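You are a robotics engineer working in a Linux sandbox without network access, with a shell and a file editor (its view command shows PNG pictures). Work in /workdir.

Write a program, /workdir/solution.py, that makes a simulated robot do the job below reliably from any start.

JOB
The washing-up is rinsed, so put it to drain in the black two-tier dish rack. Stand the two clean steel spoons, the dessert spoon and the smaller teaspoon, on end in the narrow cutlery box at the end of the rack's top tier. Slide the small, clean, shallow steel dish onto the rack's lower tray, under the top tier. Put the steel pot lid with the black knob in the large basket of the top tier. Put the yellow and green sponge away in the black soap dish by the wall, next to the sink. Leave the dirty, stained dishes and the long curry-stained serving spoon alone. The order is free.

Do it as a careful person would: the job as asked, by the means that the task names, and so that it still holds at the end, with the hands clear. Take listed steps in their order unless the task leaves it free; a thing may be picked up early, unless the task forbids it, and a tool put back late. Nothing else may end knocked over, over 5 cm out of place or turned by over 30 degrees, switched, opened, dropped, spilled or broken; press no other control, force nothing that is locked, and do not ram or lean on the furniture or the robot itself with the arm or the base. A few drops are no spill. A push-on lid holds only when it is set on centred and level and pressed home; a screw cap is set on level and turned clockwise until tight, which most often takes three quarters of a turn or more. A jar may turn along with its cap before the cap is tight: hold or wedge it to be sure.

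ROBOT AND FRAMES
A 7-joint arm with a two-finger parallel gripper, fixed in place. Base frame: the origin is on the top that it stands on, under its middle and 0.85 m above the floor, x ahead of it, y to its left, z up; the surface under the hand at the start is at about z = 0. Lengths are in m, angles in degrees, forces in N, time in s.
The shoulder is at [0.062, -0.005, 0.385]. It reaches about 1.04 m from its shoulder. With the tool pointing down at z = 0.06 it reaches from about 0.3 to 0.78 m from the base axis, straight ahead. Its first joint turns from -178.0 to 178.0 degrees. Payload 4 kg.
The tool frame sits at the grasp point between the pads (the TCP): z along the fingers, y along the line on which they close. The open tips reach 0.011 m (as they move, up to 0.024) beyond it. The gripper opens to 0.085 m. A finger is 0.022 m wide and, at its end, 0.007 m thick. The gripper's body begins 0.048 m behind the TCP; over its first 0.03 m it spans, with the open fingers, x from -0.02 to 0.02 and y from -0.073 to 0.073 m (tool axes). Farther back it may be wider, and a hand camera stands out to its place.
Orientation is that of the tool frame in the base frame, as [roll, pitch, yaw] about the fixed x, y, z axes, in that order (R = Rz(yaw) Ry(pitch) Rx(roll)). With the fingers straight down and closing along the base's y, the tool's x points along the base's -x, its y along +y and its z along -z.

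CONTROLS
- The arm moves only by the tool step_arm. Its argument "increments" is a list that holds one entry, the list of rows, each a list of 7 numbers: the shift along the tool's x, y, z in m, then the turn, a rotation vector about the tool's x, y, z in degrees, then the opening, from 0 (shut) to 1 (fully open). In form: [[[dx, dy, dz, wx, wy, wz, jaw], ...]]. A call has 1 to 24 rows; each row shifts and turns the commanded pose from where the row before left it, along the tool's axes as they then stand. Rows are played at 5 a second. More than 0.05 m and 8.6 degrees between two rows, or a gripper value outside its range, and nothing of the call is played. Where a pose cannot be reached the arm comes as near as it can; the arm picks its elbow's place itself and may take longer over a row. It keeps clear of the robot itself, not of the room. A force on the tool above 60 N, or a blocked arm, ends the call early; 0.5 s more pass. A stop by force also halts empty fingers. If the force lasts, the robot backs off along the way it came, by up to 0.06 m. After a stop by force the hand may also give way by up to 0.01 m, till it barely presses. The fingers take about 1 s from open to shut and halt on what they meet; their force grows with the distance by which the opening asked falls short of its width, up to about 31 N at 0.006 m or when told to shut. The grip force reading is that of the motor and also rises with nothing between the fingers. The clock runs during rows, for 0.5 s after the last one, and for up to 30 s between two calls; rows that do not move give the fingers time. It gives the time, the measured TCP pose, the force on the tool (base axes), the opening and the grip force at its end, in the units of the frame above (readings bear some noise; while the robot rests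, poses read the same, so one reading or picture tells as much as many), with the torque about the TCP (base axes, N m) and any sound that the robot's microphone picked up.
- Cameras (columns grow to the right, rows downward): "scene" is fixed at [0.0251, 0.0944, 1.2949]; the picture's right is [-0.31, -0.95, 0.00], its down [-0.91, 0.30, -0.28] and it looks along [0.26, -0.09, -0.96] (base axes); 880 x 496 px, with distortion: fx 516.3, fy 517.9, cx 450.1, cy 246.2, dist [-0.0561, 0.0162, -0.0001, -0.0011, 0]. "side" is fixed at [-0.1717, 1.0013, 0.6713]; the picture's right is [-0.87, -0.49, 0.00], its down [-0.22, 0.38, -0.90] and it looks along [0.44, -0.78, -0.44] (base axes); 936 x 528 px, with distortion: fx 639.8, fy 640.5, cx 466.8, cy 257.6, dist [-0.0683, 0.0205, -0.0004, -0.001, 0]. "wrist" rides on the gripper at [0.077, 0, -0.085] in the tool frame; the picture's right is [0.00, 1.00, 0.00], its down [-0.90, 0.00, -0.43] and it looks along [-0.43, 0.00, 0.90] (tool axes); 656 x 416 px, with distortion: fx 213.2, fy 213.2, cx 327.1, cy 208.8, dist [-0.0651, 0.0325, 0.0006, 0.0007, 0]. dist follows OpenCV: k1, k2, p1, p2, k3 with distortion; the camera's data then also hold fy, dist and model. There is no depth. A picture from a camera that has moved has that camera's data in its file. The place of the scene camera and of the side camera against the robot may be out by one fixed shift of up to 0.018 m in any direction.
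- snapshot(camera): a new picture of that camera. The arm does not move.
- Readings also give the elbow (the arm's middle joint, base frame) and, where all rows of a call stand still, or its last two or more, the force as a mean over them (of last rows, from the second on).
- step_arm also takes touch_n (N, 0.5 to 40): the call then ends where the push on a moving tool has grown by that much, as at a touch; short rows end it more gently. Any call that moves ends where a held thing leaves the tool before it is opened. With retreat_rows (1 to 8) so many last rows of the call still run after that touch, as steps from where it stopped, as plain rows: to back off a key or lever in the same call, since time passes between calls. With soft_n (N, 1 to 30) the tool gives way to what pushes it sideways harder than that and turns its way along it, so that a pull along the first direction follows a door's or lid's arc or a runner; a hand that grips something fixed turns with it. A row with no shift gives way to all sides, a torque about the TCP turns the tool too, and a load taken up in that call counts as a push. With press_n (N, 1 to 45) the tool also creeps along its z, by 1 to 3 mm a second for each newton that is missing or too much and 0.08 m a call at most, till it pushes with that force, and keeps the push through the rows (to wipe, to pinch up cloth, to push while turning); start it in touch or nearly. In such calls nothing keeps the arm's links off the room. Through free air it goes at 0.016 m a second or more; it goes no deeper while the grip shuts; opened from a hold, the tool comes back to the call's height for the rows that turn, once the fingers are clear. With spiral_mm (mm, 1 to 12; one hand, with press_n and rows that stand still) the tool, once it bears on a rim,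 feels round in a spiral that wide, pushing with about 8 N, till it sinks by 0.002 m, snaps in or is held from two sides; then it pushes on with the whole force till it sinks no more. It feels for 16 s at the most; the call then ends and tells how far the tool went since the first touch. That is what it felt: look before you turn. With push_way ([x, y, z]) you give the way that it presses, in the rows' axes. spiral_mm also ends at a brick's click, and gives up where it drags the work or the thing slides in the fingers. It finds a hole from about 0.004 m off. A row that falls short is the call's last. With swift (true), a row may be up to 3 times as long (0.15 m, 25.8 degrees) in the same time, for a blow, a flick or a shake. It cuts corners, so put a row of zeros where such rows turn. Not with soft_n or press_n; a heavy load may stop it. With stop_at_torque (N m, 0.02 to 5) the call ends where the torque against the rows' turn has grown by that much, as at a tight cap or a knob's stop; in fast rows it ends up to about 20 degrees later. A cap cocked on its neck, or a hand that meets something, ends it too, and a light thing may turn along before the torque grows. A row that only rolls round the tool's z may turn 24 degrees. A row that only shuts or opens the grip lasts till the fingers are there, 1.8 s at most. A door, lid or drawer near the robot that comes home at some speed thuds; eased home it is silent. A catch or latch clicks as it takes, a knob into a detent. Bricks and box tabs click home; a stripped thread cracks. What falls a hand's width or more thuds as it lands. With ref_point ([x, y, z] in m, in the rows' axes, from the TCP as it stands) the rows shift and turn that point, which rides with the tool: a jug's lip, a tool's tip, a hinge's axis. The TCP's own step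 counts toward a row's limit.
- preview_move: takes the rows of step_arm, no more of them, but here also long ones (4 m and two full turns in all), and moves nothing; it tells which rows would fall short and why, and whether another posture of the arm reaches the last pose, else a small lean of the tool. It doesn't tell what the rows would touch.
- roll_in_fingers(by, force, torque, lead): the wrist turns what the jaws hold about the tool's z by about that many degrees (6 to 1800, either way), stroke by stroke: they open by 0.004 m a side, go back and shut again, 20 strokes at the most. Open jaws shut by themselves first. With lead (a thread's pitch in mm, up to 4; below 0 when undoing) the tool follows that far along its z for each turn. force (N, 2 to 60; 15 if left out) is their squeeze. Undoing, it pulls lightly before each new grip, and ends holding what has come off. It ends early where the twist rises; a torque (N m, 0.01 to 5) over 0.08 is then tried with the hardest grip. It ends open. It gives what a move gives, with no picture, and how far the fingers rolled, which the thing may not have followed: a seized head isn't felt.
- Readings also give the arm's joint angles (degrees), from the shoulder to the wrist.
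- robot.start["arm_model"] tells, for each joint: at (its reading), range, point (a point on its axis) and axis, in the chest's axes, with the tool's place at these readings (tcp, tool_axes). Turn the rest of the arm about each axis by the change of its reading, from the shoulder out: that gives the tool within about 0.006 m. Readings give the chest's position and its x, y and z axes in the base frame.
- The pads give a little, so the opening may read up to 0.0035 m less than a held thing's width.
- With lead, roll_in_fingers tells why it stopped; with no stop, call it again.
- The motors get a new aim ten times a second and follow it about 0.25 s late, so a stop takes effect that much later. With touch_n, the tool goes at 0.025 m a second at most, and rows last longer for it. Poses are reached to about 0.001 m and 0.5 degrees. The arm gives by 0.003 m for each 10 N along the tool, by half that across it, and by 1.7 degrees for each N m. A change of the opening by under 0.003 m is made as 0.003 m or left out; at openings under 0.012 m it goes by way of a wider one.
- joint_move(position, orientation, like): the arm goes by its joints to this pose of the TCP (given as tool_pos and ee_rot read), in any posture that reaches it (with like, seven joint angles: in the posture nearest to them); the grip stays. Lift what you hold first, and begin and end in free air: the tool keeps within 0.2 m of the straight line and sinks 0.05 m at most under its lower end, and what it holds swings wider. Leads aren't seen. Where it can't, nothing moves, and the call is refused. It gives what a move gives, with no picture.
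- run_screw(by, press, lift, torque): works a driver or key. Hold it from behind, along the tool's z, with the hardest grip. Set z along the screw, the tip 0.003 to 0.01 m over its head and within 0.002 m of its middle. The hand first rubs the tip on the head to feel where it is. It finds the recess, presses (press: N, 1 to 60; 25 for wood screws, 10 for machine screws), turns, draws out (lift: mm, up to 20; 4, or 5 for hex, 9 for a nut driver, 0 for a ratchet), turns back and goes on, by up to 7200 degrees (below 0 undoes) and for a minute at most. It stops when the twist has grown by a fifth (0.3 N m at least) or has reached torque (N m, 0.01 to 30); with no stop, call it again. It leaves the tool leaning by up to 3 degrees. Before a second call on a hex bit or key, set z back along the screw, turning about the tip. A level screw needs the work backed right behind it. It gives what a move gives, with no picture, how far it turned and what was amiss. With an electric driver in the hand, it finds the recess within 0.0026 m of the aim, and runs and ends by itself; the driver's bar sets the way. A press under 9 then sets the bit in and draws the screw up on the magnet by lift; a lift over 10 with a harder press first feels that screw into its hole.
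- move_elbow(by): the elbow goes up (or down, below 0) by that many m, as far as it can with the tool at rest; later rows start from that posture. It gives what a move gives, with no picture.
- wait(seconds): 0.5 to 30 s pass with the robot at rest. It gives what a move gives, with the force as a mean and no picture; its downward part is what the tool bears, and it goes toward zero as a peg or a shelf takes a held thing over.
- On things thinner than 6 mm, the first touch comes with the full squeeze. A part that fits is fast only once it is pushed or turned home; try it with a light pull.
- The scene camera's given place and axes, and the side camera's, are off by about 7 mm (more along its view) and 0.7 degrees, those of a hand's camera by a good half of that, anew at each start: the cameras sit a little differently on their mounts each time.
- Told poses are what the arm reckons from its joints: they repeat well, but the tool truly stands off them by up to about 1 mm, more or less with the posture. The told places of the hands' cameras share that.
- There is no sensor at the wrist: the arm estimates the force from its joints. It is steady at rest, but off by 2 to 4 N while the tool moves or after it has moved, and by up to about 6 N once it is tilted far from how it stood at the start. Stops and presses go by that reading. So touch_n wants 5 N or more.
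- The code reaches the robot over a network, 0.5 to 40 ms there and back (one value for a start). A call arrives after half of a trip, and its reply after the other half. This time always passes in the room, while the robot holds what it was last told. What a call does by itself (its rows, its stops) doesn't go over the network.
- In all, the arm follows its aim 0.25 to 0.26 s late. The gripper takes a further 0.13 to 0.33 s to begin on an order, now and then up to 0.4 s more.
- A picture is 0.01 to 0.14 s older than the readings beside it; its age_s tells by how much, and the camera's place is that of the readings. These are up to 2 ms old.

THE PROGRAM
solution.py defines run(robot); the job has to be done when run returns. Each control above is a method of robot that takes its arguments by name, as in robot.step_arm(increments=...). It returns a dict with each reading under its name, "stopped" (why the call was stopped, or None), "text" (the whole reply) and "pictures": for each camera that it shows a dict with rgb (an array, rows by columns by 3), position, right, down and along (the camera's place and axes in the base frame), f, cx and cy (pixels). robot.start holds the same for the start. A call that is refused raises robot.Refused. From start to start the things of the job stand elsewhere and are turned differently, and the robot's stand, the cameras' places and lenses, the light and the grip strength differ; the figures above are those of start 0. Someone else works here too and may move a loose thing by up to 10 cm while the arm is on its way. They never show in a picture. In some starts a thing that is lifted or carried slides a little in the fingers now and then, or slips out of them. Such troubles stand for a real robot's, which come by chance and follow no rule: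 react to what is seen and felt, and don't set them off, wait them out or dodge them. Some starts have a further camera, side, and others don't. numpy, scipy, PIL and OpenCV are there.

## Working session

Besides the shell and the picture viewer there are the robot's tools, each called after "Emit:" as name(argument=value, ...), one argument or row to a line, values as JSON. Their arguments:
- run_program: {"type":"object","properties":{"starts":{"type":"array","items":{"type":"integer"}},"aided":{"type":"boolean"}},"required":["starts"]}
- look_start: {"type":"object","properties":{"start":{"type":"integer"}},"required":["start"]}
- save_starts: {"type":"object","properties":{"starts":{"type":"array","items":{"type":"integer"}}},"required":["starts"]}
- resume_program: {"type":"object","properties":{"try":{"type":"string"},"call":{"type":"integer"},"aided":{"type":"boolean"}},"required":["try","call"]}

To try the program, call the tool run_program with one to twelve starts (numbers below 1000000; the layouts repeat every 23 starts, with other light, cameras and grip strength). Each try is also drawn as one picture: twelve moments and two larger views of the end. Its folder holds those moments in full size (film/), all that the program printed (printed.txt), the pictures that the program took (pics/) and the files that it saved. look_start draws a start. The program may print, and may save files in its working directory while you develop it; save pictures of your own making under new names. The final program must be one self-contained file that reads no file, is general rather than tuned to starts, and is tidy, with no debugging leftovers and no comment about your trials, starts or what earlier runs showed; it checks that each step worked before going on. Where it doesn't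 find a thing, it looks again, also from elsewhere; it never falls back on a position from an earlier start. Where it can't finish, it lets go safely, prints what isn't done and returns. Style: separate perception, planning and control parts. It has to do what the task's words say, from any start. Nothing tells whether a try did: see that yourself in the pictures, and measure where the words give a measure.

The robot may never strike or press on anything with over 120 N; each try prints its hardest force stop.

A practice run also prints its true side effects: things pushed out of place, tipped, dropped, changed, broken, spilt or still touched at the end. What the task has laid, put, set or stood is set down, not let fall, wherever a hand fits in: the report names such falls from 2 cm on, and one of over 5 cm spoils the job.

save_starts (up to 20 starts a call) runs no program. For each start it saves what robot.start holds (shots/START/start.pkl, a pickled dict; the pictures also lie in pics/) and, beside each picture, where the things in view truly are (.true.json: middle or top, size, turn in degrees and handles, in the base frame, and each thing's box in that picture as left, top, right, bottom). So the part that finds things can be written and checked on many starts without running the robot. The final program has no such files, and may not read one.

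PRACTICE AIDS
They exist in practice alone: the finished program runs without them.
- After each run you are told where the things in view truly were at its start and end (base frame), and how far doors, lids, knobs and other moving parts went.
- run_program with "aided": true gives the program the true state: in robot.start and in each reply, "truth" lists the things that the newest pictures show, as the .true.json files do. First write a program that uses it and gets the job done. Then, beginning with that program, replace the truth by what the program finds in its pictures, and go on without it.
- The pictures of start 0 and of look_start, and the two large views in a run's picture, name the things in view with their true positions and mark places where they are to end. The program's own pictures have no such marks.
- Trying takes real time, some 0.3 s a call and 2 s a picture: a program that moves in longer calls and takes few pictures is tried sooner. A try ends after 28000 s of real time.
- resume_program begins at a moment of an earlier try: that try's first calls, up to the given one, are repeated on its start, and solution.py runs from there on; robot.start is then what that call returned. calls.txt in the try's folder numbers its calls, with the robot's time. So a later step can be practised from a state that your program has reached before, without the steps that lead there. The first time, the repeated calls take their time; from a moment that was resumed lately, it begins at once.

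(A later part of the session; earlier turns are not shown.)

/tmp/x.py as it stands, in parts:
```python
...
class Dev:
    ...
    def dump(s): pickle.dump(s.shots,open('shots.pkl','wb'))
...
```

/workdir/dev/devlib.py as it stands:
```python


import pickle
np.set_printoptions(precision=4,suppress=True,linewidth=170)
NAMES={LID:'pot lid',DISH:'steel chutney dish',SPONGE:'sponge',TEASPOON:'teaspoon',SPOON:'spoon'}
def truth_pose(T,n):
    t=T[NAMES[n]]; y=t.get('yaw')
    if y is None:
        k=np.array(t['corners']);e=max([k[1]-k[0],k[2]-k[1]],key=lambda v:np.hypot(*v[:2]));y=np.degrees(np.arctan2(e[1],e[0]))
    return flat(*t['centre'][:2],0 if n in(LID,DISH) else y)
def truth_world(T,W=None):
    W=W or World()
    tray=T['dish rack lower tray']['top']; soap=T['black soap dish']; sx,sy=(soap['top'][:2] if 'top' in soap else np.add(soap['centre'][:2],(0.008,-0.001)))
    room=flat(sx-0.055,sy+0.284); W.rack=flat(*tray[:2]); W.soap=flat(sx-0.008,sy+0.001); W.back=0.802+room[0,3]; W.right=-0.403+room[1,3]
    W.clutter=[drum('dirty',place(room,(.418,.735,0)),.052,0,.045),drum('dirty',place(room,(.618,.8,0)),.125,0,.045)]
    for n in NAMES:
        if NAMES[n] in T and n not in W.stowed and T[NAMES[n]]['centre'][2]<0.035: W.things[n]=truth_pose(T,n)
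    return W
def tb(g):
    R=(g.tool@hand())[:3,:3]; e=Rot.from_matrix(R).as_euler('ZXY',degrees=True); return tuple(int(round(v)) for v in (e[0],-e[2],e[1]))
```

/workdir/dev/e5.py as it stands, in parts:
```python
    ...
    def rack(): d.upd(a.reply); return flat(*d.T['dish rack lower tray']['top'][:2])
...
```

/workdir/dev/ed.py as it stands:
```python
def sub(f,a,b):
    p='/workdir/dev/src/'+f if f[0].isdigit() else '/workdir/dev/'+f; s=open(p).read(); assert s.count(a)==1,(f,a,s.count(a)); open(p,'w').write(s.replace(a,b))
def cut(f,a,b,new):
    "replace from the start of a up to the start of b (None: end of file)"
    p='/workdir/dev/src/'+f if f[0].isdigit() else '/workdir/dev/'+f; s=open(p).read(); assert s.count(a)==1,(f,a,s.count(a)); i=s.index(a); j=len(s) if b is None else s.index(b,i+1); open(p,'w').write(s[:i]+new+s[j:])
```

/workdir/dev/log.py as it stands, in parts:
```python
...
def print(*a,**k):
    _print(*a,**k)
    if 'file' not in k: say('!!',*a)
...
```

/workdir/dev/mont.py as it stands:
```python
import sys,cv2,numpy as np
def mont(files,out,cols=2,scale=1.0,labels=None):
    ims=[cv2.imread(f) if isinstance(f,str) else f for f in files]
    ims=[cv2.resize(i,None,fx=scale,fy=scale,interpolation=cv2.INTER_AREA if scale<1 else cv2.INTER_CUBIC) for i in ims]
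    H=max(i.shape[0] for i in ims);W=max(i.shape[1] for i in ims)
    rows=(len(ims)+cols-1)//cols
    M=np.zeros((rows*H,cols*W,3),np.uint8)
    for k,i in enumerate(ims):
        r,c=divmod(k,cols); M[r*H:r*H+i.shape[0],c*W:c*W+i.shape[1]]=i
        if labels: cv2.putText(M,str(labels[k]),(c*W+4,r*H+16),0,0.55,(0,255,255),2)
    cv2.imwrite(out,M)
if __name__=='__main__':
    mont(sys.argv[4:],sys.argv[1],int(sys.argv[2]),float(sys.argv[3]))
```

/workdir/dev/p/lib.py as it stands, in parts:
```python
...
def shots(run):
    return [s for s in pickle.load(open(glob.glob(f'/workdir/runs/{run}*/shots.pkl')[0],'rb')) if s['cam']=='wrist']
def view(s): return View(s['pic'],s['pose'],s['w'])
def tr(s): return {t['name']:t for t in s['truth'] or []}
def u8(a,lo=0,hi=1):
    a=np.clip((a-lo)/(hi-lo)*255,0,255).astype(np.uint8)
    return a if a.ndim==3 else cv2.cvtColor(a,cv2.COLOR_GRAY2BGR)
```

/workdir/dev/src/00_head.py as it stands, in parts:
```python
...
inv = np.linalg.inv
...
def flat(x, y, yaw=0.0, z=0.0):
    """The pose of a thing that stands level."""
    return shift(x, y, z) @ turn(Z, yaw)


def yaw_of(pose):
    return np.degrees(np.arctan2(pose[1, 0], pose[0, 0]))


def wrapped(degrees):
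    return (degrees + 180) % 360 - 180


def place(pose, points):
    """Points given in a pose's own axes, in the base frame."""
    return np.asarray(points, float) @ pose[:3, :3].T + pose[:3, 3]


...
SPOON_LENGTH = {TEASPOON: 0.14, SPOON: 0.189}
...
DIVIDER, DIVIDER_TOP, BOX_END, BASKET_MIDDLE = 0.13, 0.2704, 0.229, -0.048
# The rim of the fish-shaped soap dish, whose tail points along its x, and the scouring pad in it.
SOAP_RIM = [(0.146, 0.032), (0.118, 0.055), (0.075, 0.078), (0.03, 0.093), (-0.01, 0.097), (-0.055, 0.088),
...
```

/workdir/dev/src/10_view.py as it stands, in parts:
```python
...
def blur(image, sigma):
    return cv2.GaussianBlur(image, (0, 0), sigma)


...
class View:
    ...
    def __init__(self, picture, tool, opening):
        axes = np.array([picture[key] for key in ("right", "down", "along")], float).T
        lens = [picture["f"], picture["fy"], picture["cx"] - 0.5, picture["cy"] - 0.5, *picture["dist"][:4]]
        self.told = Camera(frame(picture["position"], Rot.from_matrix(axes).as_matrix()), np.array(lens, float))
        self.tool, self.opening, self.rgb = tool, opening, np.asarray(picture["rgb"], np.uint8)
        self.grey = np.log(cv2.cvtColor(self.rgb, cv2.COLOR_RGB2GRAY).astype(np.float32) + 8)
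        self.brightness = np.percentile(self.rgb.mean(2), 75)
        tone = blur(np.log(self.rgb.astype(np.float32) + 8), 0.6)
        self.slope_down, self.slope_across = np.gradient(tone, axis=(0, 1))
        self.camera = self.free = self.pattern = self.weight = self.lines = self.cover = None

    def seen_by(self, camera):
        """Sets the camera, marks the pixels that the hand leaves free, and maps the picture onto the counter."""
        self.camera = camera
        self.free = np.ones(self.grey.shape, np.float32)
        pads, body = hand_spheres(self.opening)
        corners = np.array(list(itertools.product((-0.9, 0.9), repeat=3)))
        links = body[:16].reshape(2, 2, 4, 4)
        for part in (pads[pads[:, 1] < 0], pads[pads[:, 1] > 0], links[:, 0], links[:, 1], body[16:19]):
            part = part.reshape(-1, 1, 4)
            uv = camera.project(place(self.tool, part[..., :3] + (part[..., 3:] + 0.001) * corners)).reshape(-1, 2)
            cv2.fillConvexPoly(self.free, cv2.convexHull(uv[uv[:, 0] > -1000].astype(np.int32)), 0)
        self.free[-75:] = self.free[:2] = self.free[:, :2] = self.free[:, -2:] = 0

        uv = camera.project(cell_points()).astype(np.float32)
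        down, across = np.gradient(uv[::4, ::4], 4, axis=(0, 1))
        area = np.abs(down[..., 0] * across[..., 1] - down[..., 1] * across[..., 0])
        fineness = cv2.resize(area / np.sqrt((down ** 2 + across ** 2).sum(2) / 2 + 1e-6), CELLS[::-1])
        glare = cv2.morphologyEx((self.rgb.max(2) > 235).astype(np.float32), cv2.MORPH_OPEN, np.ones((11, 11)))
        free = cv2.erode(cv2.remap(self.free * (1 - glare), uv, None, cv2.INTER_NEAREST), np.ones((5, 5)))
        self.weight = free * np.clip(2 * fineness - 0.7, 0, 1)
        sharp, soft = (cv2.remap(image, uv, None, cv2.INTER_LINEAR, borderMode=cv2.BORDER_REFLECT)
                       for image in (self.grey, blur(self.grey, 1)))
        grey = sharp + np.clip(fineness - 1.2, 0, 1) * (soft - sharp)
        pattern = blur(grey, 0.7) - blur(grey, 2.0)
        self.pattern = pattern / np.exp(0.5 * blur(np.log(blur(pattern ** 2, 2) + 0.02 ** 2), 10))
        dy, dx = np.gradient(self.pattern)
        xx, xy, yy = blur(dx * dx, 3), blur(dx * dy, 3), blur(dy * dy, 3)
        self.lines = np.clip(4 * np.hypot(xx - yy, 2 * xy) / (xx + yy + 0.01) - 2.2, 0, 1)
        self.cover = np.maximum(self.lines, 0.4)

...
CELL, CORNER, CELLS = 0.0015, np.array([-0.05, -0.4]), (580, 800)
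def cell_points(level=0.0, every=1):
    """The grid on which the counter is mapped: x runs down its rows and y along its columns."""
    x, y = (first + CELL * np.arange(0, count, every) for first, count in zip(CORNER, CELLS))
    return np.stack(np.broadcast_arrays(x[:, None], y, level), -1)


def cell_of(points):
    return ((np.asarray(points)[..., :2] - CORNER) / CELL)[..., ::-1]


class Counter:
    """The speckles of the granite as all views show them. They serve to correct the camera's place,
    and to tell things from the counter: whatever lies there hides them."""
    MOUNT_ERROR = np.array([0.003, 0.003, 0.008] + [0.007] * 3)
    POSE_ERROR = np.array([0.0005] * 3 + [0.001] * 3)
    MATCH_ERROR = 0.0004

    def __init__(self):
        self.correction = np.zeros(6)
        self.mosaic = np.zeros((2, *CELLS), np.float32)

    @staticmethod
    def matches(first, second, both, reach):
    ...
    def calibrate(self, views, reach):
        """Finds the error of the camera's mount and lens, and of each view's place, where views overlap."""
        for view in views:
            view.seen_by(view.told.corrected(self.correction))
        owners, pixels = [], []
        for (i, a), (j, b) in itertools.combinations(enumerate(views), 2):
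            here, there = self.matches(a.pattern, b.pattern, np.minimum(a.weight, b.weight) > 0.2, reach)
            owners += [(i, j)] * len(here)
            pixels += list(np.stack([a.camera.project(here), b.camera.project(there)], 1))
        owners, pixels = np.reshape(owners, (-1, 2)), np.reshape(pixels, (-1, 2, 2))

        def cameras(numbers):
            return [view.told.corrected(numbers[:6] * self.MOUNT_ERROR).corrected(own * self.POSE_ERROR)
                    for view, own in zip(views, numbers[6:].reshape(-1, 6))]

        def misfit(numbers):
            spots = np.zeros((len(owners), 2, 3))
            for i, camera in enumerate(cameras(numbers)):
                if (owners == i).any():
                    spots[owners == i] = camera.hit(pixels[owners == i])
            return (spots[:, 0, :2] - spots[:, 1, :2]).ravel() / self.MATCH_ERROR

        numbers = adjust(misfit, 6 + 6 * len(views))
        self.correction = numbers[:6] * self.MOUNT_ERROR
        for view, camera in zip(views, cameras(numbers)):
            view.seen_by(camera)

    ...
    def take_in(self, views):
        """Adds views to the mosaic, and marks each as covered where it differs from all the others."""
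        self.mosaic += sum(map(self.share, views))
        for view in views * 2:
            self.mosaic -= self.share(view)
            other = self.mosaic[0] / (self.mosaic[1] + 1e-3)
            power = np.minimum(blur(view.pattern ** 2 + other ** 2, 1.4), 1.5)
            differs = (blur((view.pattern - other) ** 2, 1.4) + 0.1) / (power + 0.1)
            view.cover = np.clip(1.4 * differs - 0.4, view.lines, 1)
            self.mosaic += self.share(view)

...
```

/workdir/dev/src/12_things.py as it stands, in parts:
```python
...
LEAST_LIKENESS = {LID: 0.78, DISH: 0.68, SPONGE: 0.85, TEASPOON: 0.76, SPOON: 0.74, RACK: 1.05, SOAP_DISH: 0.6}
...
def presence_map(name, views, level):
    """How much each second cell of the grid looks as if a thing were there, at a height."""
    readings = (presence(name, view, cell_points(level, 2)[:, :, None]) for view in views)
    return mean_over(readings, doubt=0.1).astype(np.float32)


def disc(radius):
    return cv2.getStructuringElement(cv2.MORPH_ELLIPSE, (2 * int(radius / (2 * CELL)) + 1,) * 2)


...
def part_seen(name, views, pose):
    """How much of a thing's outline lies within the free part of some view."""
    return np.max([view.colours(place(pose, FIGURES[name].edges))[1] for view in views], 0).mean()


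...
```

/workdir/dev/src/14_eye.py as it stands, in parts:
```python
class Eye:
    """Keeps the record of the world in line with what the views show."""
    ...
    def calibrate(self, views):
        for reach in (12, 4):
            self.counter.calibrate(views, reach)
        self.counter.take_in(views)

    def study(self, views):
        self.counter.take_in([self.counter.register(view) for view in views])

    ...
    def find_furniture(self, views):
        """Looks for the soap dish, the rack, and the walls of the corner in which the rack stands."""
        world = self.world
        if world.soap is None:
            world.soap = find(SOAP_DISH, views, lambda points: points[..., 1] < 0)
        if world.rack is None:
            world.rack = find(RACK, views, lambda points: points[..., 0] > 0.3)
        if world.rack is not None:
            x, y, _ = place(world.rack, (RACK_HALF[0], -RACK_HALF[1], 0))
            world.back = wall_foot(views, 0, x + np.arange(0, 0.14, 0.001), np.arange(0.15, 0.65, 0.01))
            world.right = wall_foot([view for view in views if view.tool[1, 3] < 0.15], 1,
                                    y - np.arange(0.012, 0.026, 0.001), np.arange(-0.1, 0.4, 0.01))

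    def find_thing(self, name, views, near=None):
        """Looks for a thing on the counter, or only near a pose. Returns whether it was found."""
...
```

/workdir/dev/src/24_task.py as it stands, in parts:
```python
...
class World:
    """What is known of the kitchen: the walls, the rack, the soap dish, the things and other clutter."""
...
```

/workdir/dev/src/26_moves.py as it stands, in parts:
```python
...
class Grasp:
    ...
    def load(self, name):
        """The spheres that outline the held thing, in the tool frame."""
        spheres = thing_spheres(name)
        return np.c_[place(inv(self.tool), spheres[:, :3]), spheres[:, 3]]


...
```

View /workdir/dev/m1.png

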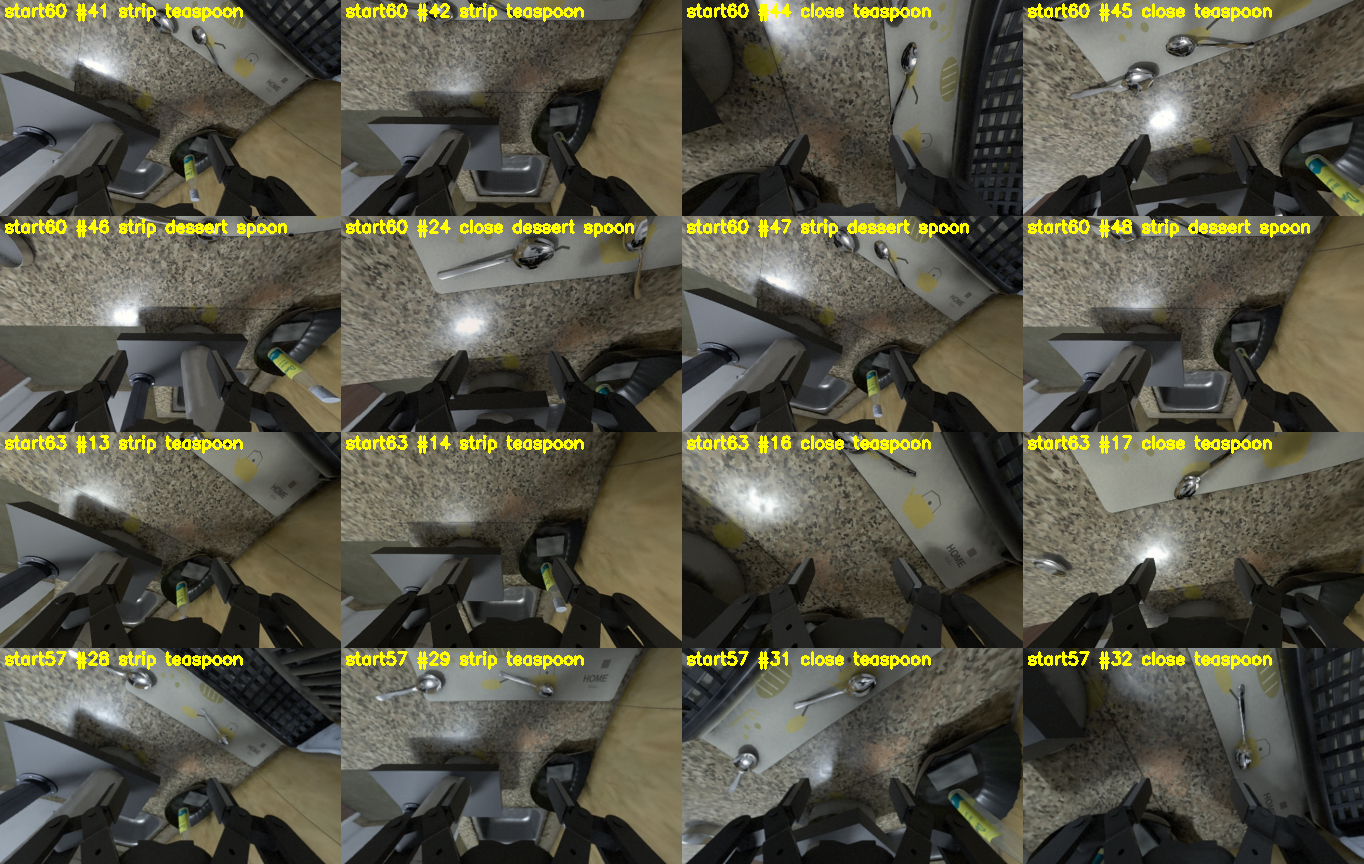

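```bash
cd /workdir/dev; python3 - <<'E'
from ed import *
sub('00_head.py','''# The rim of the fish''','''# The middle and the half size of the plain drying mat, which sticks out in front of the rack.
MAT_MIDDLE, MAT_HALF, MAT_TOP = (-0.054, 0.005), (0.198, 0.25), 0.004
# The rim of the fish''')
sub('10_view.py','self.camera = self.free = self.pattern = self.weight = self.lines = self.cover = None','self.camera = self.free = self.pattern = self.weight = self.lines = self.busy = self.cover = None')
sub('10_view.py','''        self.pattern = pattern / np.exp''','''        self.busy = np.clip(np.sqrt(blur(pattern ** 2, 1)) / 0.04 - 0.4, 0, 1)
        self.pattern = pattern / np.exp''')
sub('10_view.py','''    and to tell things from the counter: whatever lies there hides them."""''','''    and to tell things from the counter: whatever lies there hides them. On the mat, whatever is not plain counts."""''')
sub('10_view.py','''        self.mosaic = np.zeros((2, *CELLS), np.float32)
''','''        self.mosaic = np.zeros((2, *CELLS), np.float32)
        self.mat = np.zeros(CELLS, bool)
''')
sub('10_view.py','view.cover = np.clip(1.4 * differs - 0.4, view.lines, 1)','view.cover = np.where(self.mat, view.busy, np.clip(1.4 * differs - 0.4, view.lines, 1))')
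sub('14_eye.py','''            x, y, _ = place(world.rack,''','''            self.counter.mat = np.all(np.abs(place(inv(world.rack), cell_points())[..., :2] - MAT_MIDDLE) < MAT_HALF, -1)
            x, y, _ = place(world.rack,''')
E
cd p; export OMP_NUM_THREADS=1 OPENBLAS_NUM_THREADS=1; cat > mat1.py <<'E'
exec(open('/workdir/dev/p/lib.py').read())
LIK={}; _sg=sightings
def sightings(n,*a):
    r=_sg(n,*a); LIK[n]=sorted([round(float(x[1]),2) for x in r])[::-1][:3]; return r
for n in SPOON_LENGTH: LEAST_LIKENESS[n]=.55
for run in sys.argv[1:]:
    SS=shots(run); W=World(); E=Eye(W); V=[view(s) for s in SS[:12]]; E.calibrate(V); E.find_furniture(V); T={}; maps=[]; lab=[]
    for tag,g in itertools.groupby(enumerate(SS),key=lambda x:x[1]['tag']):
        g=list(g)
        for _,s in g: T.update(tr(s))
        if tag[:5] not in ('strip','close'): continue
        n=tag[6:]; V=[view(s) for _,s in g]; E.study(V); t=T[NAMES[n]]; W.things={}
        true=flat(*t['centre'][:2],t['yaw']); r=E.find_thing(n,V,near=true if tag[0]=='c' else None); p=W.things.get(n)
        print(run[4:],tag[:9],g[0][0],len(g),'seen %.1f'%part_seen(n,V,true),'tilt',t['tilt'],LIK[n],*((np.round((inv(true)@p)[:2,3]*1000,1),round(wrapped(yaw_of(p)-t['yaw']),1),round(p[2,2],1)) if r else ('NO',)),flush=True)
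        if tag[0]=='c':
            m=presence_map(n,V,.008); c=(cell_of(true[:3,3])/2).astype(int); maps.append(cv2.resize(u8(m[c[1]-45:c[1]+45,max(c[0]-45,0):max(c[0]-45,0)+90]),None,fx=2.4,fy=2.4)); lab.append(str(g[0][0]))
    pickle.dump(maps,open(f'/tmp/{run}.pk','wb'))
E
(python3 mat1.py 033_start60 033_start57 > /tmp/a.txt 2>&1 & python3 mat1.py 033_start63 > /tmp/b.txt 2>&1; wait); cat /tmp/a.txt /tmp/b.txt; python3 -c "
import sys,pickle;sys.path.insert(0,'..')
from mont import mont
m=sum((pickle.load(open(f'/tmp/033_start{s}.pk','rb')) for s in (60,57,63)),[]); mont(m,'/workdir/dev/m1.png',6,1,['']*len(m))"
```

```text
start60 strip tea 12 4 seen 1.0 tilt 18 [0.77, 0.76, 0.75] [100.4 160.6] -123.7 -1.0
start60 close tea 16 3 seen 1.0 tilt 18 [0.72, 0.65, 0.63] [ 84.9 138.5] 57.9 1.0
start60 strip des 19 4 seen 1.0 tilt 0 [1.03, 0.7, 0.69] [-6.3  3.1] 0.8 1.0
start60 close des 23 3 seen 1.0 tilt 0 [0.74, 0.62, 0.6] [-17.7   4.6] 2.1 1.0
start60 strip tea 26 4 seen 1.0 tilt 18 [0.8, 0.76, 0.74] [194.3 171.1] -137.9 1.0
start60 close tea 30 3 seen 1.0 tilt 18 [0.77, 0.71, 0.63] [122.1 104.5] 48.5 1.0
start60 strip des 33 4 seen 1.0 tilt 1 [0.86, 0.7, 0.65] [-2.5 -0.6] 0.2 1.0
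start60 close des 37 3 seen 1.0 tilt 1 [0.57, 0.57] NO
start60 strip tea 40 4 seen 1.0 tilt 18 [0.8, 0.8, 0.79] [-143.3  -31. ] -162.4 1.0
start60 close tea 44 2 seen 1.0 tilt 18 [0.7, 0.61, 0.59] [-98.2 -15.4] 19.7 -1.0
start60 strip des 46 4 seen 0.9 tilt 4 [0.76, 0.71, 0.67] NO
start60 close des 50 3 seen 1.0 tilt 4 [0.61, 0.58] [-32.2  96.2] 99.9 1.0
start57 strip tea 13 4 seen 1.0 tilt 5 [1.1, 0.76, 0.73] [-0.6 -1.4] -0.3 1.0
start57 close tea 17 2 seen 1.0 tilt 5 [1.13, 0.77, 0.75] [-0.8 -0.9] 0.6 1.0
start57 strip des 20 4 seen 1.0 tilt 17 [1.06, 0.85, 0.68] [-1.3 -0.4] -0.8 1.0
start57 close des 24 3 seen 1.0 tilt 17 [0.98, 0.71, 0.59] [-0.2 -0.3] -0.5 1.0
start57 strip tea 27 4 seen 1.0 tilt 5 [0.98, 0.75, 0.71] [ 0.9 -0.8] 0.9 1.0
start57 close tea 31 2 seen 1.0 tilt 5 [0.76, 0.71, 0.7] [-113.9  -74.8] -161.5 1.0
start57 strip des 36 4 seen 1.0 tilt 17 [0.76, 0.71, 0.63] [-49.4   3. ] -178.0 -1.0
start57 close des 40 3 seen 1.0 tilt 17 [0.62] NO
start57 strip tea 43 4 seen 1.0 tilt 3 [1.03, 0.7, 0.68] [ 0.2 -1.3] 0.4 1.0
start57 close tea 47 2 seen 1.0 tilt 3 [1.01, 0.72, 0.7] [-0.9 -1.5] 0.3 1.0
start57 strip des 49 4 seen 1.0 tilt 17 [0.99, 0.69, 0.68] [-0.4  1. ] -0.5 1.0
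start57 close des 53 3 seen 1.0 tilt 17 [1.06, 0.65, 0.58] [-1.8  0.9] -0.2 1.0
start63 strip tea 12 4 seen 1.0 tilt 0 [0.81, 0.79, 0.78] [-126.1   96.5] -22.7 1.0
start63 close tea 16 3 seen 1.0 tilt 0 [0.75, 0.72, 0.71] [-124.8   94.8] -27.6 -1.0
start63 strip des 19 4 seen 0.8 tilt 0 [0.72, 0.68, 0.67] NO
start63 close des 23 3 seen 1.0 tilt 0 [0.99, 0.64, 0.55] [ 0.7 -0.1] 0.0 1.0
start63 strip tea 26 4 seen 1.0 tilt 0 [0.81, 0.77, 0.73] [-171.4   -5.5] 2.0 -1.0
start63 close tea 30 3 seen 1.0 tilt 0 [0.68, 0.66, 0.65] [-93.7  -2.3] 3.8 1.0
start63 strip des 33 4 seen 0.8 tilt 4 [0.83, 0.72, 0.7] [-169.1 -137.9] 36.1 1.0
start63 close des 37 3 seen 1.0 tilt 4 [1.04, 0.73, 0.55] [0.9 0.8] -0.2 1.0
start63 strip tea 40 4 seen 1.0 tilt 5 [0.85, 0.8, 0.74] [ 94.  -24.9] 152.5 1.0
start63 close tea 44 3 seen 1.0 tilt 5 [0.83, 0.76, 0.71] [-78.8  51.6] 156.6 1.0
start63 strip des 47 4 seen 0.8 tilt 4 [0.77, 0.75, 0.7] NO
start63 close des 51 3 seen 1.0 tilt 4 [1.03, 0.71, 0.6] [1.5 0.2] -0.1 1.0
```

View /workdir/dev/m1.png

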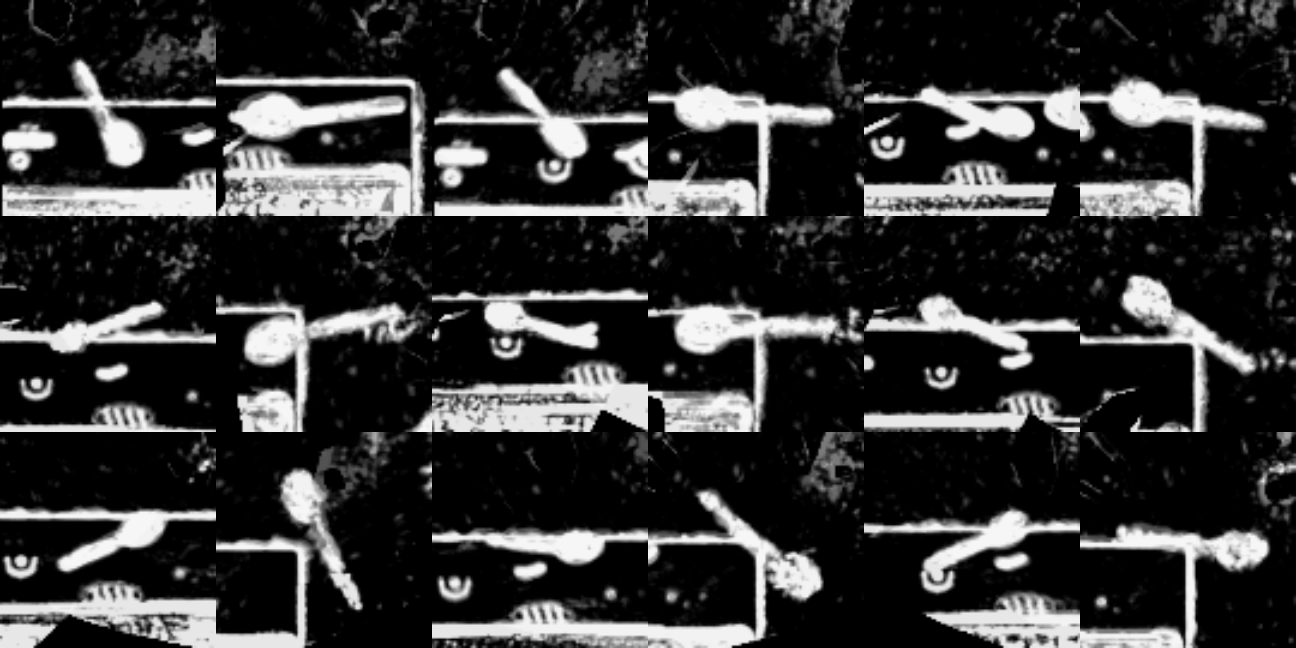

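```bash
cd /workdir/dev; python3 - <<'E'
from ed import *
sub('10_view.py','self.busy = np.clip(np.sqrt(blur(pattern ** 2, 1)) / 0.04 - 0.4, 0, 1)','self.busy = cv2.erode(np.clip(np.sqrt(blur(pattern ** 2, 1)) / 0.04 - 0.4, 0, 1), disc(0.006))')
sub('10_view.py','self.mat = np.zeros(CELLS, bool)','self.off_mat = np.ones(CELLS, np.float32)')
sub('10_view.py','np.where(self.mat, view.busy,','np.where(self.off_mat < 0, view.busy,')
sub('10_view.py','''        self.mosaic += sum(map(self.share, views))
''','''        for view in views:
            view.weight *= np.abs(self.off_mat) > 0.005
        self.mosaic += sum(map(self.share, views))
''')
cut('14_eye.py','            self.counter.mat =','            x, y, _ =','''            from_middle = np.abs(place(inv(world.rack), cell_points())[..., :2] - MAT_MIDDLE)
            self.counter.off_mat = (from_middle - MAT_HALF).max(-1)
''')
E
cd p; export OMP_NUM_THREADS=1 OPENBLAS_NUM_THREADS=1; (python3 mat1.py 033_start60 033_start57 > /tmp/a.txt 2>&1 & python3 mat1.py 033_start63 > /tmp/b.txt 2>&1; wait); cat /tmp/a.txt /tmp/b.txt | cut -c6-; python3 -c "
import sys,pickle;sys.path.insert(0,'..')
from mont import mont
m=sum((pickle.load(open(f'/tmp/033_start{s}.pk','rb')) for s in (60,57,63)),[]); mont(m,'/workdir/dev/m1.png',6,.75,['']*len(m))"
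```

```text
60 strip tea 12 4 seen 1.0 tilt 18 [0.95] [-0.   2.7] -1.2 1.0
60 close tea 16 3 seen 1.0 tilt 18 [1.05, 0.73] [0.2 2.6] -0.7 1.0
60 strip des 19 4 seen 1.0 tilt 0 [1.16, 1.16, 0.84] [3.4 3.7] 1.1 1.0
60 close des 23 3 seen 1.0 tilt 0 [0.96, 0.74, 0.67] [-0.7  2.1] -0.3 1.0
60 strip tea 26 4 seen 1.0 tilt 18 [1.03, 0.97, 0.93] [0.  2.4] -0.8 1.0
60 close tea 30 3 seen 1.0 tilt 18 [1.09] [0.1 0.9] -1.1 1.0
60 strip des 33 4 seen 1.0 tilt 1 [0.89, 0.7, 0.65] [0.9 1.6] 2.3 1.0
60 close des 37 3 seen 1.0 tilt 1 [0.98, 0.95, 0.6] [-0.2 -0.6] 0.1 1.0
60 strip tea 40 4 seen 1.0 tilt 18 [1.1, 0.75] [-0.4 -1.2] -1.7 1.0
60 close tea 44 2 seen 1.0 tilt 18 [1.09, 0.74, 0.61] [0.7 1.2] 1.3 1.0
60 strip des 46 4 seen 0.9 tilt 4 [0.91, 0.77, 0.71] [5.1 2.2] 5.3 -1.0
60 close des 50 3 seen 1.0 tilt 4 [0.99, 0.6] [-0.2 -0.2] 0.0 1.0
57 strip tea 13 4 seen 1.0 tilt 5 [0.78, 0.74] NO
57 close tea 17 2 seen 1.0 tilt 5 [1.17, 0.71, 0.57] [-0.9 -0.8] 0.5 1.0
57 strip des 20 4 seen 1.0 tilt 17 [1.12, 0.84, 0.61] [-1.4  2.6] 0.7 1.0
57 close des 24 3 seen 1.0 tilt 17 [1.03, 0.58] [-0.  -0.4] -0.5 1.0
57 strip tea 27 4 seen 1.0 tilt 5 [1.02, 0.77, 0.69] [ 0.4 -0.9] 0.8 1.0
57 close tea 31 2 seen 1.0 tilt 5 [1.02, 1.02, 0.72] [-1.4  1. ] -1.3 1.0
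57 strip des 36 4 seen 1.0 tilt 17 [1.0, 0.78, 0.76] [-2.9 -0.4] -1.6 1.0
57 close des 40 3 seen 1.0 tilt 17 [0.96, 0.64] [ 0.4 -0.6] -1.2 1.0
57 strip tea 43 4 seen 1.0 tilt 3 [1.09, 0.87, 0.63] [ 0.5 -1.5] 0.5 1.0
57 close tea 47 2 seen 1.0 tilt 3 [1.13, 0.7, 0.67] [-0.7 -1.5] 0.2 1.0
57 strip des 49 4 seen 1.0 tilt 17 [0.99, 0.66, 0.66] [-0.3  1.1] -0.5 1.0
57 close des 53 3 seen 1.0 tilt 17 [1.09, 1.08, 0.71] [-1.9  0.9] -0.1 1.0
63 strip tea 12 4 seen 1.0 tilt 0 [1.15, 0.67, 0.65] [ 0.7 -2.5] 0.5 1.0
63 close tea 16 3 seen 1.0 tilt 0 [1.08, 1.06, 0.82] [-3.9 -0.6] -0.6 1.0
63 strip des 19 4 seen 0.8 tilt 0 [0.88, 0.69, 0.61] NO
63 close des 23 3 seen 1.0 tilt 0 [0.99] [ 0.8 -0.1] 0.0 1.0
63 strip tea 26 4 seen 1.0 tilt 0 [0.96, 0.8, 0.63] [-8.4 -4.4] -1.6 1.0
63 close tea 30 3 seen 1.0 tilt 0 [0.98, 0.69, 0.63] [-3.9 -4.4] -2.3 1.0
63 strip des 33 4 seen 0.7 tilt 4 [1.21, 0.87, 0.87] [-0.4  1.2] -0.5 1.0
63 close des 37 3 seen 1.0 tilt 4 [1.08, 0.8] [0.8 0.8] -0.2 1.0
63 strip tea 40 4 seen 1.0 tilt 5 [1.1, 0.73, 0.72] [-3.9 -3.2] -1.2 1.0
63 close tea 44 3 seen 1.0 tilt 5 [1.06, 0.88, 0.87] [-2.8 -0.4] -1.2 1.0
63 strip des 47 4 seen 0.8 tilt 4 [0.96, 0.85, 0.59] [1.9 0.6] -0.2 1.0
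63 close des 51 3 seen 1.0 tilt 4 [1.1, 0.57] [1.5 0.3] -0.1 1.0
```

View /workdir/dev/m1.png

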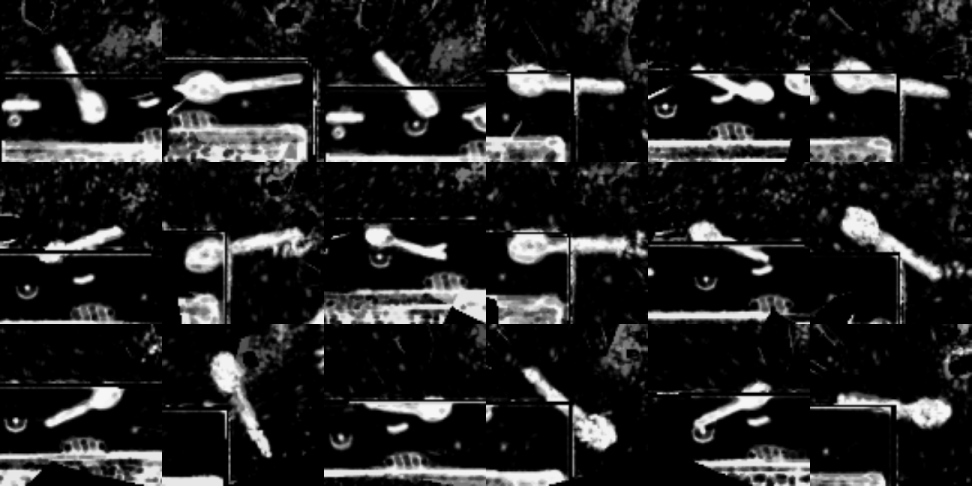

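```bash
cd /workdir; wc -l dev/src/*; cat dev/mk.sh
```

```text
  138 dev/src/00_head.py
  225 dev/src/10_view.py
  255 dev/src/12_things.py
   66 dev/src/14_eye.py
  137 dev/src/20_kin.py
  152 dev/src/22_plan.py
  114 dev/src/24_task.py
  362 dev/src/26_moves.py
   97 dev/src/30_arm.py
  261 dev/src/40_job.py
 1807 total
#!/bin/bash
# mk.sh -> final program; mk.sh dev -> with logging
cd /workdir; cat dev/src/*.py > solution.py
if [ -n "$1" ]; then cat dev/devlib.py dev/log.py >> solution.py; fi
if [ -n "$2" ]; then cat "$2" >> solution.py; fi
python3 -m py_compile solution.py
```

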